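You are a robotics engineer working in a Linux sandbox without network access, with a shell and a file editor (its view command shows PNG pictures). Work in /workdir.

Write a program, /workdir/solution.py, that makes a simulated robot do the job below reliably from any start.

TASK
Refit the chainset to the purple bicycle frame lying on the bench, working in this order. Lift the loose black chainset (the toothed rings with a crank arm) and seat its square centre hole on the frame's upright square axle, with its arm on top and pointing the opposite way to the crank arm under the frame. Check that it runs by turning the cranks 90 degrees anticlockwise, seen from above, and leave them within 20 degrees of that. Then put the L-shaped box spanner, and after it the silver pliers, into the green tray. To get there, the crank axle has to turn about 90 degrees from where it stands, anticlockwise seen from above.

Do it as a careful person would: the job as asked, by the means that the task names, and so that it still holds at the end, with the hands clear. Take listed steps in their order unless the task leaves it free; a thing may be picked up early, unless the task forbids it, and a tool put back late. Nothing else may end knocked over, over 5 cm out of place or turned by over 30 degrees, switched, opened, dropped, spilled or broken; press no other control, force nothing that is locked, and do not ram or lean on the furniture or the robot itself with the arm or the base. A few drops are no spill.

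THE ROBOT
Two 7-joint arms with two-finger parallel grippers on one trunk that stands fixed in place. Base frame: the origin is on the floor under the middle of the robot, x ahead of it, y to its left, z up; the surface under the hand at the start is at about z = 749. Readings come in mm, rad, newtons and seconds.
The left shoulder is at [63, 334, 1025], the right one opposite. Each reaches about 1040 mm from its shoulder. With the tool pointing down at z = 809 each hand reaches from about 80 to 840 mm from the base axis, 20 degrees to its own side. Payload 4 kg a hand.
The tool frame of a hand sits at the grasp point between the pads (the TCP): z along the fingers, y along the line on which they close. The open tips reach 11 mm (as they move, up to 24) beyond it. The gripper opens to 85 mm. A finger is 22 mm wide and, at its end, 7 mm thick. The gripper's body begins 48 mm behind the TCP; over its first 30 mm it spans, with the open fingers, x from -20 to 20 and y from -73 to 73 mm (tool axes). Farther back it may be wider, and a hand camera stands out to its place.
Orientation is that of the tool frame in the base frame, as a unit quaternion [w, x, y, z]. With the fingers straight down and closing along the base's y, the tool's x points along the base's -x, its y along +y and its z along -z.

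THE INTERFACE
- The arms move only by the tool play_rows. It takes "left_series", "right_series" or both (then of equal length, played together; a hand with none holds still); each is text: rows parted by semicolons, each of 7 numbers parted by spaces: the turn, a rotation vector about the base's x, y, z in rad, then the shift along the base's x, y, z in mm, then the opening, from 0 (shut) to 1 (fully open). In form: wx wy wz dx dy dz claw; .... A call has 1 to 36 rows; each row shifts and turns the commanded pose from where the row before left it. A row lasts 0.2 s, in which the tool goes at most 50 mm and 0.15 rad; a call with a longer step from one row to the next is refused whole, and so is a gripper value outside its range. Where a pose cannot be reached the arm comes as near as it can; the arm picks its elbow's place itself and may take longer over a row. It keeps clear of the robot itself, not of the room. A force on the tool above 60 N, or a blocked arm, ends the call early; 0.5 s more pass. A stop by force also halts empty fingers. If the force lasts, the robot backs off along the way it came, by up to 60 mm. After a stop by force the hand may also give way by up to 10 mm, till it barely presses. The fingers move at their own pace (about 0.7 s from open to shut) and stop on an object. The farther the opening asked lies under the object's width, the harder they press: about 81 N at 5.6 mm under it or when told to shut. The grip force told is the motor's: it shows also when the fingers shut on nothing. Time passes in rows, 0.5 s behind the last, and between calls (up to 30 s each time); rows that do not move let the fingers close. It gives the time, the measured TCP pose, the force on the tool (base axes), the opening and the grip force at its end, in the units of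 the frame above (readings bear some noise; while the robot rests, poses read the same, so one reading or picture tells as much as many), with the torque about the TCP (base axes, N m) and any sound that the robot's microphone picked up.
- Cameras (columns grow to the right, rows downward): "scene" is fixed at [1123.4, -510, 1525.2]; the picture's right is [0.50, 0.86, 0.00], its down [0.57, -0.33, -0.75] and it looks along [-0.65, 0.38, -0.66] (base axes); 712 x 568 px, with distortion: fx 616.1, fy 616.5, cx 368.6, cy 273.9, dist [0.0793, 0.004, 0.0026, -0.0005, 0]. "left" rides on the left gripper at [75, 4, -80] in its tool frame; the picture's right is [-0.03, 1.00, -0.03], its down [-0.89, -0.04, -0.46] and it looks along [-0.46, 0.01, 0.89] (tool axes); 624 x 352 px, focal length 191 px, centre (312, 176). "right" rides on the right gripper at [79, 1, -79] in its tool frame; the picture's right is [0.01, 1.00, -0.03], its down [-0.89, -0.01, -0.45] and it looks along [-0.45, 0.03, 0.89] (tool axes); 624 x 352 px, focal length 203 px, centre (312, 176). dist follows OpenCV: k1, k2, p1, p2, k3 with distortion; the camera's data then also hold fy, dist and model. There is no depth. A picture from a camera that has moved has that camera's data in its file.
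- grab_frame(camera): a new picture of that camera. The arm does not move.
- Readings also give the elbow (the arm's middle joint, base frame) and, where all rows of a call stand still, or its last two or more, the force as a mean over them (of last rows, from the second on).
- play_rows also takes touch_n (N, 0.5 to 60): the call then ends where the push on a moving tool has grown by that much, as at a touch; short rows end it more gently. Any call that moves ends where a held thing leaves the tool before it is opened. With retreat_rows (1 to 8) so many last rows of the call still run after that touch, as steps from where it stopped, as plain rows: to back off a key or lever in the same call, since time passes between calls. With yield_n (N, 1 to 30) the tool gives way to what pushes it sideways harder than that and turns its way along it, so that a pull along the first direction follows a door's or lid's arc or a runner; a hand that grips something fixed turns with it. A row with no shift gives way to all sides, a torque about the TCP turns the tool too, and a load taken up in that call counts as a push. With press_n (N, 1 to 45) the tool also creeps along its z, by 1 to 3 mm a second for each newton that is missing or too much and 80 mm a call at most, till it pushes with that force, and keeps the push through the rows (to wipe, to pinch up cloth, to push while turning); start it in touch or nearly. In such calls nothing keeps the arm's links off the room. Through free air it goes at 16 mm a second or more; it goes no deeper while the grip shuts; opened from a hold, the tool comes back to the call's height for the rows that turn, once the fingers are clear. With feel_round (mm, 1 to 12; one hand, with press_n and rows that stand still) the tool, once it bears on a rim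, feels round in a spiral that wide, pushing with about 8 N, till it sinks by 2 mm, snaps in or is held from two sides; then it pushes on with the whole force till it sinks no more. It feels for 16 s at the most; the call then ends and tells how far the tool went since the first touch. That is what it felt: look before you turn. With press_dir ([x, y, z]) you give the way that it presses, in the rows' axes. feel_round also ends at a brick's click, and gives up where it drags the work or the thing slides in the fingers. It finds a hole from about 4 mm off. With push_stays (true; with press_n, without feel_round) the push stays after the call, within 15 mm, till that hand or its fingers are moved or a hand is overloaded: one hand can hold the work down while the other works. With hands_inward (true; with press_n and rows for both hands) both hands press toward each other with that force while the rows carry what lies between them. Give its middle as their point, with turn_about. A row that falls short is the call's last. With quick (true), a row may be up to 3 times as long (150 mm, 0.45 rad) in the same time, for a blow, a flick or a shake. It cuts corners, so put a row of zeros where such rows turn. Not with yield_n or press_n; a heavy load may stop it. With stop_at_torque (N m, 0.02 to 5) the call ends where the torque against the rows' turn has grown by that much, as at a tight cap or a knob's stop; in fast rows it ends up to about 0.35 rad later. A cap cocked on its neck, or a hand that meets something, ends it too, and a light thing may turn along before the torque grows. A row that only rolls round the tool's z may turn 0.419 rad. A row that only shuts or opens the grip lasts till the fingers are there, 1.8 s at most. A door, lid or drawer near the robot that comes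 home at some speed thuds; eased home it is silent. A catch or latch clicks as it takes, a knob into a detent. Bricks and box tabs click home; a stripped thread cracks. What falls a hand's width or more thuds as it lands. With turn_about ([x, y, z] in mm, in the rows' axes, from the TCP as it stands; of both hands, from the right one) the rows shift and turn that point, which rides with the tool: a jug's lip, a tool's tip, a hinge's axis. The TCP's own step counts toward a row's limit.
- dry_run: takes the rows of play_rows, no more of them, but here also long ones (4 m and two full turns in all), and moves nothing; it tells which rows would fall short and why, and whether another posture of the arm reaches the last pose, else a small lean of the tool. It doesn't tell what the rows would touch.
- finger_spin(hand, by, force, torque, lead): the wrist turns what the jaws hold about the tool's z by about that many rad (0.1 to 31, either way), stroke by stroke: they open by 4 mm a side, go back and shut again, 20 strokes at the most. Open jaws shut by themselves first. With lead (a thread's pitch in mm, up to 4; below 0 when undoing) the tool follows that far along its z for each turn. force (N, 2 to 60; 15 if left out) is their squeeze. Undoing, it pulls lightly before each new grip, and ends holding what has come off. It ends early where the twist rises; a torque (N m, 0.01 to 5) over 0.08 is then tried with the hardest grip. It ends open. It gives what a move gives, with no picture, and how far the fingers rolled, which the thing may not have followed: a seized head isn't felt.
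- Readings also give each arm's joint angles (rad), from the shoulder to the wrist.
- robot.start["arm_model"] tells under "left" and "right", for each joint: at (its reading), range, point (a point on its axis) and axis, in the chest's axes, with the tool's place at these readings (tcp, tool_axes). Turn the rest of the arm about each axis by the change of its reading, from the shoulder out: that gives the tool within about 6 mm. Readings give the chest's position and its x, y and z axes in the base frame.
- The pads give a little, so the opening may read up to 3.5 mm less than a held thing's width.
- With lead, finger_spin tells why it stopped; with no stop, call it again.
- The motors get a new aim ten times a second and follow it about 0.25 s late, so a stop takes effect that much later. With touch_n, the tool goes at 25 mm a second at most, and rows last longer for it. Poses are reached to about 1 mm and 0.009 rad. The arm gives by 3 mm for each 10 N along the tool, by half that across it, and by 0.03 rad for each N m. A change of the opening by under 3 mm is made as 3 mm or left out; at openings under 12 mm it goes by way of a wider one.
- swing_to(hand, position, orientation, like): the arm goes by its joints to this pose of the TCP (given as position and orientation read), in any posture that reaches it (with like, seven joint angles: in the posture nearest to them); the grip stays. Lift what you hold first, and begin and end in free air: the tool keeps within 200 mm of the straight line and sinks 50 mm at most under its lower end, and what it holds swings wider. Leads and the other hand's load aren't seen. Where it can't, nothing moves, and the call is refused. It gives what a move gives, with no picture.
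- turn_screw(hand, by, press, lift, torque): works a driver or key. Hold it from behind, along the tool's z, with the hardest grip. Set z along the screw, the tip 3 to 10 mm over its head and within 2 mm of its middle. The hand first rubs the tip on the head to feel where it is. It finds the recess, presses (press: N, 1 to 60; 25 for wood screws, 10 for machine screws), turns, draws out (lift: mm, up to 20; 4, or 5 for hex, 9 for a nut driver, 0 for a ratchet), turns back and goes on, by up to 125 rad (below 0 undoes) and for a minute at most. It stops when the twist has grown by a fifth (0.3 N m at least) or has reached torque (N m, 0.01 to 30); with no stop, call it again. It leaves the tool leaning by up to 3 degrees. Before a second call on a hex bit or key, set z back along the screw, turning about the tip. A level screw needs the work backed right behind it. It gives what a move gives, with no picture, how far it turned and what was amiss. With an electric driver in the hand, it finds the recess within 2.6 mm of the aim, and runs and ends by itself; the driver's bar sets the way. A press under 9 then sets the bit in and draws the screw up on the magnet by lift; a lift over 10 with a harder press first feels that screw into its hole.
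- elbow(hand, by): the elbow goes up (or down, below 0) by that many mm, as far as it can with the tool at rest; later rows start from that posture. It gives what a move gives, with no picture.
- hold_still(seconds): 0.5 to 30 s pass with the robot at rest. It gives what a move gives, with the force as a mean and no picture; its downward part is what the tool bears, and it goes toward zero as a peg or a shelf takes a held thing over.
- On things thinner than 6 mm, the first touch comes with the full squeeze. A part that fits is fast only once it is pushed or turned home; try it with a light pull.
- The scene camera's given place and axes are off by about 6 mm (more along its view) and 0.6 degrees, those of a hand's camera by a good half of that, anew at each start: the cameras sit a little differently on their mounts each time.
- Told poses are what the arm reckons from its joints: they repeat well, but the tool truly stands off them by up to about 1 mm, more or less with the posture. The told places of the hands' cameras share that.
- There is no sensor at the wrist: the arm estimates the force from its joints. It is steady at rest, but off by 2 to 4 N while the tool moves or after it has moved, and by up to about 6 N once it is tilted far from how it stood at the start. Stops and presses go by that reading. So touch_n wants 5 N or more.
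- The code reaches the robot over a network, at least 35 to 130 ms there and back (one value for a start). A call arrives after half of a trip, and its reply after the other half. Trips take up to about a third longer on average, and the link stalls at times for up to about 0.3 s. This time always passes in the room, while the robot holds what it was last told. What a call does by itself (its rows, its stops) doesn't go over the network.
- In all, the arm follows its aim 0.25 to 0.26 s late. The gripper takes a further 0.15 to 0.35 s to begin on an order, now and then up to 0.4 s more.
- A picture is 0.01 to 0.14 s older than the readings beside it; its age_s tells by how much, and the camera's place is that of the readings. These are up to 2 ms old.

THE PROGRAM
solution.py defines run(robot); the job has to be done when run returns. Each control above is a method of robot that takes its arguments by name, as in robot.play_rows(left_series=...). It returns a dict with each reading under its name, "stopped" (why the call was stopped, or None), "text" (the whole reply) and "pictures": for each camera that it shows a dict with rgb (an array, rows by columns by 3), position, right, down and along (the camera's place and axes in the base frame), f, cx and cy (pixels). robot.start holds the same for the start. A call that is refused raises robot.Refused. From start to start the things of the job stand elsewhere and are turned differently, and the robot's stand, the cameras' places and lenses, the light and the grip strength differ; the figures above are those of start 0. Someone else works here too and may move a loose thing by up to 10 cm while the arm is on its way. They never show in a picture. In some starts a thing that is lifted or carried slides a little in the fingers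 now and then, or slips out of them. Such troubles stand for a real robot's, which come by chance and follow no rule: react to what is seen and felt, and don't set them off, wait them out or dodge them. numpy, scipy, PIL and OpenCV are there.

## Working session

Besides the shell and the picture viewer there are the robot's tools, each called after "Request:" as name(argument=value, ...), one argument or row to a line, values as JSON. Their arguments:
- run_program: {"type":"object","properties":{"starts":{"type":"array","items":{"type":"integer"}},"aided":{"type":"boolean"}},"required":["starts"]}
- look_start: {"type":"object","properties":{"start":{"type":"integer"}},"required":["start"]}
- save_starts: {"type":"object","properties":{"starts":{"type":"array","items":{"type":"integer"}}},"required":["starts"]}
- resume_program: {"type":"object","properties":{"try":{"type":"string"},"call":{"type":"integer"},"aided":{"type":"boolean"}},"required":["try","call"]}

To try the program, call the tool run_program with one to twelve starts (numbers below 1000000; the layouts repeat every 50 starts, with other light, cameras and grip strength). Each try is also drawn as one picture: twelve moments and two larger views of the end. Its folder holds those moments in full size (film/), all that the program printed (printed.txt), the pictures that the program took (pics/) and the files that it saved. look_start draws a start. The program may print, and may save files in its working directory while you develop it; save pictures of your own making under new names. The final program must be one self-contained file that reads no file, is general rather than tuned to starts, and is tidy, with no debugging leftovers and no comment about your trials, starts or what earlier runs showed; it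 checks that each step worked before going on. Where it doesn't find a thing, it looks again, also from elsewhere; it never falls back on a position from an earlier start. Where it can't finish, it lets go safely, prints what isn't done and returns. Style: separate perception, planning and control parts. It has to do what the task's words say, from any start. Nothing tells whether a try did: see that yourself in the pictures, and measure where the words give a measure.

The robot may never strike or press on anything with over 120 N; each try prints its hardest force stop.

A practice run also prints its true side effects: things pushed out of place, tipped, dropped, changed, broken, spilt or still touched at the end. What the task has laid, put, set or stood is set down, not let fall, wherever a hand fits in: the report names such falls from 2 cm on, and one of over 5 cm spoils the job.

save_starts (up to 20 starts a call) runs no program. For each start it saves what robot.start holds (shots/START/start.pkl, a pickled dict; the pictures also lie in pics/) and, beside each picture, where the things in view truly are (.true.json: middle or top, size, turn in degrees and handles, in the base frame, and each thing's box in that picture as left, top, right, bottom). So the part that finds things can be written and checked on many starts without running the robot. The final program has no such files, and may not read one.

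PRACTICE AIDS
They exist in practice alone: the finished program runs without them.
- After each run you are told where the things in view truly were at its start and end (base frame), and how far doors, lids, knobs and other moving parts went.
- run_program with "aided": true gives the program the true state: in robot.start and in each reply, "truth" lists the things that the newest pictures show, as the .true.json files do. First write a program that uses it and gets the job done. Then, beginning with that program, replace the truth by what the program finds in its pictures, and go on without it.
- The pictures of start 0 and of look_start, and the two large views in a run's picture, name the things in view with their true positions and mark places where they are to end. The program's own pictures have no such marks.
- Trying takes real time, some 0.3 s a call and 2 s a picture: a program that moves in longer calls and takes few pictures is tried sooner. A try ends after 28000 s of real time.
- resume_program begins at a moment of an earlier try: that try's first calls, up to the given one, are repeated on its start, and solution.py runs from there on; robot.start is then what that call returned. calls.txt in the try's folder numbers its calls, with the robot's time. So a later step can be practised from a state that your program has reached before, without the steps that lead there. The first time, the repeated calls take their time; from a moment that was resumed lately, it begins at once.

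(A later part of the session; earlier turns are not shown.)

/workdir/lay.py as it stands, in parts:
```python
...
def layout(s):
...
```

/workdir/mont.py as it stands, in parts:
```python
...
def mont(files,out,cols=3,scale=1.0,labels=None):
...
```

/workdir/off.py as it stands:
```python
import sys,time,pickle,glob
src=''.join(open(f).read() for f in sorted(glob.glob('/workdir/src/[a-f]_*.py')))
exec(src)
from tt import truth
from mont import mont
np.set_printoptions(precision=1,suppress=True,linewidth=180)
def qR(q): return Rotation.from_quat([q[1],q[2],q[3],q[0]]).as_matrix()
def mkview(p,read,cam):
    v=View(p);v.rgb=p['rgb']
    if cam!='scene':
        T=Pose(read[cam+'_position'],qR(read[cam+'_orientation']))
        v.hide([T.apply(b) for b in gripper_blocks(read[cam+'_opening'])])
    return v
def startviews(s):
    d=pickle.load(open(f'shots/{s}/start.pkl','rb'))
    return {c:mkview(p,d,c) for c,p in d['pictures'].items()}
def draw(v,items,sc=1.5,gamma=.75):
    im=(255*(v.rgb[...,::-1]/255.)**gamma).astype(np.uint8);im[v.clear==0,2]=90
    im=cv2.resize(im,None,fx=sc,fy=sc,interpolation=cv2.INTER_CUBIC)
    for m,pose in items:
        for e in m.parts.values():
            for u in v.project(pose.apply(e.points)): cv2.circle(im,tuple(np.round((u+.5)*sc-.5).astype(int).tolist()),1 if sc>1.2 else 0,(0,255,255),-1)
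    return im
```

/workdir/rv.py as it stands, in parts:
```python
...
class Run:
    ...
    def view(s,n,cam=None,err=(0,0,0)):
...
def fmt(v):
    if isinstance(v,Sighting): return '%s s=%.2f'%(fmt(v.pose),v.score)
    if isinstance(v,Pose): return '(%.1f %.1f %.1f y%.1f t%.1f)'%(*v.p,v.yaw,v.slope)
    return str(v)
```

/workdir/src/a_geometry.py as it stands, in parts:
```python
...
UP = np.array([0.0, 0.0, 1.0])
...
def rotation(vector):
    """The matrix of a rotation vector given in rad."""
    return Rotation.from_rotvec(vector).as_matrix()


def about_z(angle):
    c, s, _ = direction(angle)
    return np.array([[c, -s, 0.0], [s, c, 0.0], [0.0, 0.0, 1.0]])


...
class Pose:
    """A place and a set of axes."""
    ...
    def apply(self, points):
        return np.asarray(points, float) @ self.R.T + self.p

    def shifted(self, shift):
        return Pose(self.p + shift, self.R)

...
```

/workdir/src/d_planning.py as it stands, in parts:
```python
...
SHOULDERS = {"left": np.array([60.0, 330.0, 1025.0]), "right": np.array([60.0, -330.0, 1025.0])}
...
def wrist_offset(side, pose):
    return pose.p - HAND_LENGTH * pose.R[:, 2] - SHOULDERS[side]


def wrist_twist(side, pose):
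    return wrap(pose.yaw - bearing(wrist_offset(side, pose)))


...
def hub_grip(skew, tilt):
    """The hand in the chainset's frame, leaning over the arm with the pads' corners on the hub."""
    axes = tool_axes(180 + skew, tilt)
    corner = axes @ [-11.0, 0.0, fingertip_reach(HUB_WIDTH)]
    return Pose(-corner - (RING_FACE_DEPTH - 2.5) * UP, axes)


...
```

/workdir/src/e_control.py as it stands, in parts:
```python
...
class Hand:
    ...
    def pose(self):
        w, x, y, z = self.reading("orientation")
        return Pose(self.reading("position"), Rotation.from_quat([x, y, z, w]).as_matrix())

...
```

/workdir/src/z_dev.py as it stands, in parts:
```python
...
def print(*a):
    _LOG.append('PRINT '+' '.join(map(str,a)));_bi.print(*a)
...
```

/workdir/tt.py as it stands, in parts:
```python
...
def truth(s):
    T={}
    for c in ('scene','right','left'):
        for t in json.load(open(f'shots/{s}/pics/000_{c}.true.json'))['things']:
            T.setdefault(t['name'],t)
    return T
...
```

```bash
cd /workdir && cat > arm.py <<'E'
from rv import *
AM=pickle.load(open('shots/0/start.pkl','rb'))['arm_model']
def fk(side,q):
    m=AM[side];P=np.array(m['point'],float);A=np.array(m['axis']);A/=np.linalg.norm(A,axis=1,keepdims=True)
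    T=Pose([0,0,1025.]);pts=[];axs=[]
    for i in range(7):
        pts.append(T.apply(P[i]));axs.append(T.R@A[i])
        R=rotation(A[i]*(q[i]-m['at'][i]));T=T@Pose(P[i]-R@P[i],R)
    return np.array(pts),np.array(axs),T@Pose(m['tcp'],np.array(m['tool_axes']).T)
def torque(side,q,load=0.,com=None):
    p,a,T=fk(side,q)
    c=[(1.1636,p[1]+(p[2]-p[1])*.47),(1.1636,p[2]+(p[3]-p[2])*.56),(.93,p[3]+(p[4]-p[3])*.36),(.678,p[4]+(p[5]-p[4])*.6),(.678,p[5]+(p[6]-p[5])*.27),(.5,p[5]+(p[6]-p[5])*.8),(1.05,p[6]+(T.p-p[6])*.35),(load,T.p if com is None else com)]
    return [round(sum(np.cross((x-p[j])/1000,[0,0,-9.81*m])@a[j] for m,x in c[j-1:]),1) for j in (1,2,3)]
if __name__=='__main__':
  for n,calls in((9,range(13,35)),(8,list(range(22,25))+list(range(54,70)))):
    R=Run(n)
    for k,name,a,r in R.rec:
        if k in calls and name=='play_rows':
            q=r['left_joint angles'];p,_,T=fk('left',q)
            print(n,k,fmt(T),r['left_position'],torque('left',q,.95),round(np.hypot(*(p[5]-p[1])[:2])),r['left_contact_force'],(r['stopped'] or '')[-30:])
E
python arm.py
```

```text
9 13 (636.4 -200.9 916.4 y-56.1 t29.7) [636.2, -200.9, 916.0] [np.float64(33.7), np.float64(-5.7), np.float64(11.7)] 634 [-1.5, 0.9, -8.8] 
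9 14 (608.1 -178.9 915.9 y-56.2 t29.6) [608.7, -179.0, 915.9] [np.float64(31.6), np.float64(-6.2), np.float64(11.7)] 599 [-0.1, 0.3, -9.3] 
9 15 (609.8 -178.1 887.1 y-55.9 t29.8) [609.2, -178.3, 886.0] [np.float64(31.8), np.float64(-6.1), np.float64(11.6)] 598 [-0.3, 1.7, -10.4] 
9 16 (608.3 -178.8 916.8 y-56.0 t29.7) [608.8, -178.5, 916.1] [np.float64(31.6), np.float64(-6.1), np.float64(11.8)] 598 [0.4, 0.9, -9.2] 
9 17 (609.0 -178.5 916.3 y-56.0 t29.7) [609.2, -178.7, 916.2] [np.float64(31.6), np.float64(-6.1), np.float64(11.8)] 599 [-0.1, 1.5, -9.3] 
9 18 (631.6 -196.7 915.8 y-56.0 t29.7) [631.7, -197.1, 915.4] [np.float64(33.3), np.float64(-6.0), np.float64(11.6)] 628 [-1.2, 0.1, -7.7] 
9 19 (631.9 -197.0 886.6 y-56.0 t29.7) [632.0, -197.1, 886.1] [np.float64(33.5), np.float64(-6.0), np.float64(11.5)] 628 [-1.5, 2.0, -8.7] 
9 20 (631.2 -197.3 915.7 y-56.1 t29.6) [631.9, -197.4, 915.9] [np.float64(33.3), np.float64(-5.8), np.float64(11.7)] 628 [-0.8, 1.7, -8.5] 
9 21 (631.7 -197.4 915.9 y-56.2 t29.6) [631.6, -197.8, 916.0] [np.float64(33.4), np.float64(-5.8), np.float64(11.7)] 628 [-1.6, 2.0, -7.8] 
9 22 (646.7 -210.4 916.1 y-56.1 t29.7) [647.1, -209.8, 915.3] [np.float64(34.6), np.float64(-5.4), np.float64(11.6)] 648 [-1.6, 0.4, -9.7] 
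9 23 (646.3 -209.7 886.1 y-56.1 t29.6) [646.7, -209.9, 885.9] [np.float64(34.6), np.float64(-5.8), np.float64(11.3)] 648 [-1.1, 0.3, -6.9] 
9 24 (647.0 -210.3 918.5 y-56.0 t29.3) [647.2, -210.6, 918.7] [np.float64(34.6), np.float64(-5.5), np.float64(11.5)] 650 [0.9, 2.4, -8.7] 
9 25 (647.3 -209.1 915.5 y-56.0 t29.3) [647.5, -209.3, 915.5] [np.float64(34.6), np.float64(-5.5), np.float64(11.5)] 650 [-0.9, 1.2, -7.4] 
9 26 (658.3 -219.1 916.3 y-56.1 t29.6) [658.6, -219.2, 916.3] [np.float64(35.4), np.float64(-5.0), np.float64(11.4)] 663 [0.2, 1.1, -7.6] 
9 27 (657.8 -216.7 877.1 y-56.1 t28.9) [657.6, -218.2, 878.0] [np.float64(35.5), np.float64(-5.2), np.float64(11.3)] 664 [-0.2, 0.5, -8.2] 
9 28 (656.7 -216.3 893.0 y-56.2 t27.9) [656.4, -216.4, 892.3] [np.float64(35.6), np.float64(-5.0), np.float64(11.3)] 668 [1.9, 1.3, -8.8] 
9 29 (656.1 -216.5 893.7 y-56.1 t27.9) [656.6, -217.1, 894.4] [np.float64(35.6), np.float64(-4.9), np.float64(11.3)] 668 [0.6, 2.0, -8.6] 
9 30 (670.9 -228.2 916.1 y-55.9 t29.6) [670.4, -229.5, 916.3] [np.float64(36.4), np.float64(-4.5), np.float64(11.0)] 679 [-2.3, 1.2, -8.5] 
9 31 (664.3 -223.8 846.6 y-56.0 t26.9) [665.3, -223.4, 846.7] [np.float64(36.5), np.float64(-4.7), np.float64(10.9)] 684 [-0.3, 0.9, -5.6] d pose is now the measured one
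9 32 (661.8 -218.4 848.2 y-56.0 t25.3) [662.0, -218.2, 847.7] [np.float64(36.5), np.float64(-4.5), np.float64(10.9)] 686 [1.3, 0.2, -7.2] d pose is now the measured one
9 33 (661.3 -219.0 847.8 y-56.0 t25.1) [661.8, -218.6, 847.8] [np.float64(36.5), np.float64(-4.4), np.float64(10.9)] 687 [1.3, 0.8, -8.8] 
9 34 (673.8 -229.4 847.1 y-55.7 t25.2) [673.9, -229.5, 847.2] [np.float64(37.5), np.float64(-3.2), np.float64(11.1)] 704 [-0.3, 1.1, -6.1] d pose is now the measured one
8 22 (684.9 -187.3 839.0 y-89.9 t29.6) [684.8, -187.3, 838.2] [np.float64(37.9), np.float64(0.8), np.float64(10.3)] 724 [-1.2, -0.1, 0.8] 
8 23 (645.1 -160.4 844.6 y-86.5 t25.5) [645.1, -161.0, 844.4] [np.float64(36.7), np.float64(-0.5), np.float64(8.7)] 716 [-3.1, 2.0, -5.3] d pose is now the measured one
8 24 (599.2 -131.5 846.1 y-84.2 t23.2) [599.6, -131.7, 846.1] [np.float64(35.3), np.float64(-1.6), np.float64(8.4)] 705 [-3.1, 0.2, -7.9] d pose is now the measured one
8 54 (574.6 -127.7 801.3 y-82.8 t43.8) [574.1, -127.8, 800.6] [np.float64(29.4), np.float64(-4.3), np.float64(9.0)] 505 [-4.4, 1.5, 2.5] , as far along as the tool got
8 55 (574.1 -127.6 802.5 y-82.8 t43.7) [574.1, -127.8, 802.6] [np.float64(29.4), np.float64(-4.3), np.float64(9.0)] 505 [-1.4, 0.5, 1.8] 
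8 56 (575.2 -127.0 802.9 y-82.7 t43.8) [574.3, -127.7, 803.0] [np.float64(29.4), np.float64(-4.3), np.float64(9.0)] 505 [-1.7, 0.5, 2.8] 
8 57 (739.0 101.3 1022.3 y-80.5 t30.2) [739.3, 101.1, 1022.1] [np.float64(33.5), np.float64(-1.2), np.float64(9.8)] 656 [-1.2, -0.4, -8.0] 
8 58 (738.9 101.0 1018.9 y-80.3 t30.1) [739.4, 101.2, 1018.4] [np.float64(33.6), np.float64(-1.2), np.float64(9.8)] 658 [-1.4, 0.7, -6.3] 
8 60 (737.0 102.2 995.1 y-80.5 t29.5) [737.7, 102.8, 994.9] [np.float64(33.5), np.float64(-1.8), np.float64(10.0)] 656 [-0.8, 0.4, -7.0] 
8 62 (738.6 103.9 987.9 y-80.6 t29.7) [738.5, 103.1, 987.0] [np.float64(33.4), np.float64(-2.2), np.float64(9.8)] 654 [-1.5, 0.3, -7.4] 
8 64 (737.7 101.7 984.4 y-80.4 t29.6) [738.2, 101.9, 984.3] [np.float64(33.5), np.float64(-2.1), np.float64(9.8)] 657 [-2.9, -0.4, -6.0] 
8 65 (738.0 101.0 951.5 y-80.5 t29.5) [738.5, 102.1, 950.3] [np.float64(33.6), np.float64(-2.4), np.float64(9.9)] 658 [-3.3, -0.2, -4.6] , as far along as the tool got
8 66 (738.4 101.1 949.1 y-81.0 t30.3) [737.9, 102.1, 948.8] [np.float64(33.6), np.float64(-2.3), np.float64(10.0)] 657 [-7.2, 2.6, 31.8] 
8 67 (737.7 101.7 949.4 y-80.5 t29.6) [738.1, 102.0, 949.2] [np.float64(33.6), np.float64(-2.3), np.float64(10.1)] 658 [-3.4, 0.7, -5.1] 
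8 69 (603.1 -37.6 964.1 y-81.8 t28.2) [602.2, -38.7, 964.3] [np.float64(27.8), np.float64(-4.6), np.float64(11.5)] 543 [-15.0, -5.2, -1.4] d pose is now the measured one
```

```bash
cd /workdir && cat > t6.py <<'E'
from lay import *
def lever(side,pose):
    w=wrist_offset(side,pose);d=np.linalg.norm(w);r=np.hypot(*w[:2])
    if d>735: return 9999
    el=420*np.cos(np.arctan2(w[2],r)+np.arccos((420**2+d*d-315**2)/(2*420*d)))
    return el+r+(pose.p-SHOULDERS[side])[:2]@w[:2]/r
if __name__=='__main__':
  from rv import *
  for n,calls in((9,(13,14,21,25,29,33)),(8,(23,24,57,69))):
    R=Run(n)
    print([round(lever('left',Pose(r['left_position'],qR(r['left_orientation'])))) for k,name,a,r in R.rec if k in calls])
  for s in range(40):
    L=layout(s);seat=Pose(L['frame'].p,about_z(L['crank']+175));c=L['chainset']
    if s==3:c=Pose([685,-188,c.p[2]],about_z(80))
    out=[]
    for side in SHOULDERS:
        best=None
        for base,sk,t in itertools.product((0,180),range(-35,36,5),(0,10,20,30,35,40,45)):
            g=hub_grip(base+sk,t);P=[c.shifted(30*UP)@g,seat.shifted(60*UP)@g]
            if not all(abs(wrist_twist(side,p))<150 for p in P):continue
            l=[round(lever(side,p)) for p in P]
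            if best is None or max(l)<max(best[0]):best=(l,base,sk,t)
        out.append(best)
    print(s,'*' if 'chainset' not in L['T'] else '',c.p[:2].round(),round(c.yaw),seat.p[:2].round(),round(seat.yaw),out,min(max(o[0]) for o in out))
E
python t6.py
```

```text
[1753, 1658, 1737, 1793, 1839, 1883]
[1872, 1799, 1701, 1448]
0  [ 637. -206.] 100 [690.  84.] 85 [([1658, 1400], 0, 35, 45), ([1315, 1532], 180, -35, 45)] 1532
1  [ 643. -102.] 92 [702. 182.] 91 [([1514, 1358], 0, 35, 45), ([1317, 1719], 180, -35, 45)] 1514
2  [ 652. -273.] 96 [734.  35.] 83 [([1801, 1557], 0, 35, 45), ([1336, 1572], 180, -35, 45)] 1572
3 * [ 685. -188.] 80 [739.  98.] 90 [([1757, 1502], 0, 35, 45), ([1354, 1685], 180, -35, 45)] 1685
4  [ 659. -208.] 97 [721.  73.] 88 [([1702, 1472], 0, 35, 45), ([1350, 1601], 180, -35, 45)] 1601
5  [ 669. -143.] 96 [726. 144.] 91 [([1628, 1442], 0, 35, 45), ([1391, 1719], 180, -35, 45)] 1628
6  [ 633. -176.] 76 [700. 140.] 89 [([1641, 1374], 0, 35, 45), ([1204, 1644], 180, -35, 45)] 1641
7  [ 656. -155.] 72 [722. 129.] 90 [([1672, 1436], 0, 35, 45), ([1261, 1683], 180, -35, 45)] 1672
8  [ 631. -143.] 103 [644. 192.] 95 [([1548, 1182], 0, 35, 45), ([1330, 1620], 180, -35, 45)] 1548
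9  [ 555. -240.] 81 [651.  33.] 84 [([1590, 1340], 0, 35, 45), ([1023, 1368], 180, -35, 45)] 1368
10  [ 608. -217.] 80 [649.  64.] 84 [([1648, 1306], 0, 35, 45), ([1150, 1404], 180, -35, 45)] 1404
11  [ 621. -136.] 95 [646. 150.] 95 [([1520, 1201], 0, 35, 45), ([1267, 1552], 180, -35, 45)] 1520
12  [ 591. -268.] 79 [713.  30.] 83 [([1706, 1508], 0, 35, 45), ([1105, 1517], 180, -35, 45)] 1517
13  [ 560. -296.] 76 [668.  -9.] 83 [([1713, 1429], 0, 35, 45), ([1026, 1359], 180, -35, 45)] 1359
14 * [ 637. -206.] 100 [737.  90.] 87 [([1657, 1515], 0, 35, 45), ([1314, 1658], 180, -35, 45)] 1657
15  [ 556. -174.] 67 [654. 126.] 91 [([1518, 1251], 0, 35, 45), ([1012, 1524], 180, -35, 45)] 1518
16 * [ 637. -206.] 100 [688. 114.] 82 [([1655, 1389], 0, 35, 45), ([1311, 1563], 180, -35, 45)] 1563
17  [ 692. -139.] 86 [722. 153.] 93 [([1684, 1414], 0, 35, 45), ([1401, 1727], 180, -35, 45)] 1684
18  [ 669. -244.] 93 [735.  80.] 88 [([1788, 1512], 0, 35, 45), ([1362, 1644], 180, -35, 45)] 1644
19  [647. -86.] 101 [681. 214.] 93 [([1495, 1292], 0, 35, 45), ([1383, 1732], 180, -35, 45)] 1495
20  [ 647. -229.] 75 [706.  57.] 88 [([1754, 1446], 0, 35, 45), ([1224, 1540], 180, -35, 45)] 1540
21  [ 650. -246.] 64 [741.  70.] 81 [([1830, 1571], 0, 35, 45), ([1212, 1630], 180, -35, 45)] 1630
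22  [ 637. -163.] 74 [737. 139.] 87 [([1641, 1495], 0, 35, 45), ([1225, 1726], 180, -35, 45)] 1641
23  [ 556. -285.] 74 [665.  -9.] 83 [([1691, 1423], 0, 35, 45), ([1010, 1354], 180, -35, 45)] 1354
24  [ 661. -242.] 80 [751.  48.] 83 [([1790, 1598], 0, 35, 45), ([1279, 1631], 180, -35, 45)] 1631
25  [ 661. -169.] 95 [727. 138.] 87 [([1652, 1469], 0, 35, 45), ([1359, 1702], 180, -35, 45)] 1652
26  [ 651. -214.] 78 [724.  57.] 85 [([1730, 1508], 0, 35, 45), ([1247, 1579], 180, -35, 45)] 1579
27  [ 608. -179.] 76 [690. 125.] 86 [([1602, 1375], 0, 35, 45), ([1156, 1596], 180, -35, 45)] 1596
28  [ 628. -215.] 63 [697.  55.] 86 [([1740, 1432], 0, 35, 45), ([1157, 1514], 180, -35, 45)] 1514
29  [ 672. -146.] 71 [730. 137.] 89 [([1698, 1461], 0, 35, 45), ([1302, 1710], 180, -35, 45)] 1698
30  [ 609. -156.] 81 [637. 162.] 89 [([1549, 1195], 0, 35, 45), ([1173, 1538], 180, -35, 45)] 1538
31  [ 628. -298.] 69 [711.   4.] 79 [([1854, 1547], 0, 35, 45), ([1169, 1473], 180, -35, 45)] 1473
32  [ 696. -181.] 104 [732.  86.] 91 [([1728, 1482], 0, 35, 45), ([1486, 1653], 180, -35, 45)] 1653
33  [ 605. -283.] 80 [703.  26.] 78 [([1754, 1508], 0, 35, 45), ([1141, 1472], 180, -35, 45)] 1472
34  [ 613. -156.] 64 [661. 142.] 87 [([1621, 1285], 0, 35, 45), ([1157, 1558], 180, -35, 45)] 1558
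35  [601. -69.] 88 [641. 208.] 96 [([1394, 1163], 0, 35, 45), ([1232, 1641], 180, -35, 45)] 1394
36 * [ 637. -206.] 100 [747.  84.] 79 [([1655, 1586], 0, 35, 45), ([1311, 1656], 180, -35, 45)] 1655
37  [ 650. -162.] 71 [739. 114.] 90 [([1672, 1488], 0, 35, 45), ([1238, 1702], 180, -35, 45)] 1672
38  [ 595. -187.] 74 [663.  88.] 87 [([1589, 1314], 0, 35, 45), ([1106, 1476], 180, -35, 45)] 1476
39  [ 612. -286.] 77 [714.  -9.] 79 [([1782, 1567], 0, 35, 45), ([1154, 1465], 180, -35, 45)] 1465
```

```bash
cd /workdir && python - <<'E'
from lay import *
import collections
N=collections.defaultdict(list)
for s in range(40):
    L=layout(s)
    for n,t in L['T'].items():
        N[n].append((s,t,L))
for n,v in N.items():
    h=[t['foot_top_z'][1]-L['bench'] for s,t,L in v if 'foot_top_z' in t]
    sz=np.array([t['size'] for s,t,L in v if 'size' in t])
    d=[np.hypot(*(np.array(t['centre'])-L['chainset'].p)[:2]) for s,t,L in v if 'centre' in t]
    print(n,len(v),np.round([min(h),max(h)]) if h else '',sz.min(0) if len(sz) else '',sz.max(0) if len(sz) else '',np.round(min(d)) if d else '')
print(truth(0)['chainset'])
E
```

```text
crank axle 40    229.0
box spanner 40 [28. 29.] [209.  24.  64.] [209.  24.  64.] 229.0
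tool tray 40 [40. 41.] [340. 170.  40.] [340. 170.  40.] 357.0
pliers 40 [11. 11.] [ 30. 190.  11.] [ 30. 190.  11.] 136.0
chainset 36 [ 99. 100.] [287. 196.  51.] [287. 196.  51.] 39.0
crank bolt 40 [23. 23.] [24. 24. 23.] [24. 24. 23.] 219.0
duct tape 26 [48. 49.] [115. 115.  48.] [115. 115.  48.] 17.0
pliers handle 17    136.0
swing arm 17    509.0
pedal 1 [19. 19.] [17. 15. 33.] [17. 15. 33.] 472.0
{'name': 'chainset', 'centre': [628.0, -167.0, 823.0], 'size': [287.0, 196.0, 51.0], 'yaw': -75.0, 'tilt': 0, 'foot_top_z': [797.0, 848.0], 'handles': [[616.0, -83.0, 838.0]], 'box': [319, 303, 484, 441]}
```

```bash
cd /workdir && cat mont.py && python - <<'E'
from rv import *
ims=[]
for s in range(12):
    v=startviews(s)['scene'];ims.append(v.rgb[60:520,60:680,::-1].copy())
mont(ims,'v/m.png',4,.75)
R=Run(9);v=R.view(7);cv2.imwrite('v/a.png',draw(v,[],2.5,.55))
E
```

```text
import sys,cv2,numpy as np
def mont(files,out,cols=3,scale=1.0,labels=None):
    ims=[cv2.imread(f) if isinstance(f,str) else f for f in files]
    ims=[cv2.resize(i,None,fx=scale,fy=scale,interpolation=cv2.INTER_CUBIC if scale>1 else cv2.INTER_AREA) for i in ims]
    h=max(i.shape[0] for i in ims);w=max(i.shape[1] for i in ims)
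    rows=(len(ims)+cols-1)//cols
    M=np.zeros((rows*h,cols*w,3),np.uint8)
    for k,i in enumerate(ims):
        M[k//cols*h:k//cols*h+i.shape[0],k%cols*w:k%cols*w+i.shape[1]]=i
        if labels: cv2.putText(M,str(labels[k]),(k%cols*w+4,k//cols*h+18),0,0.6,(0,255,255),2)
    cv2.imwrite(out,M)
if __name__=='__main__':
    mont(sys.argv[4:],sys.argv[1],int(sys.argv[2]),float(sys.argv[3]),[f.replace('/pics','')[-24:] for f in sys.argv[4:]])
```

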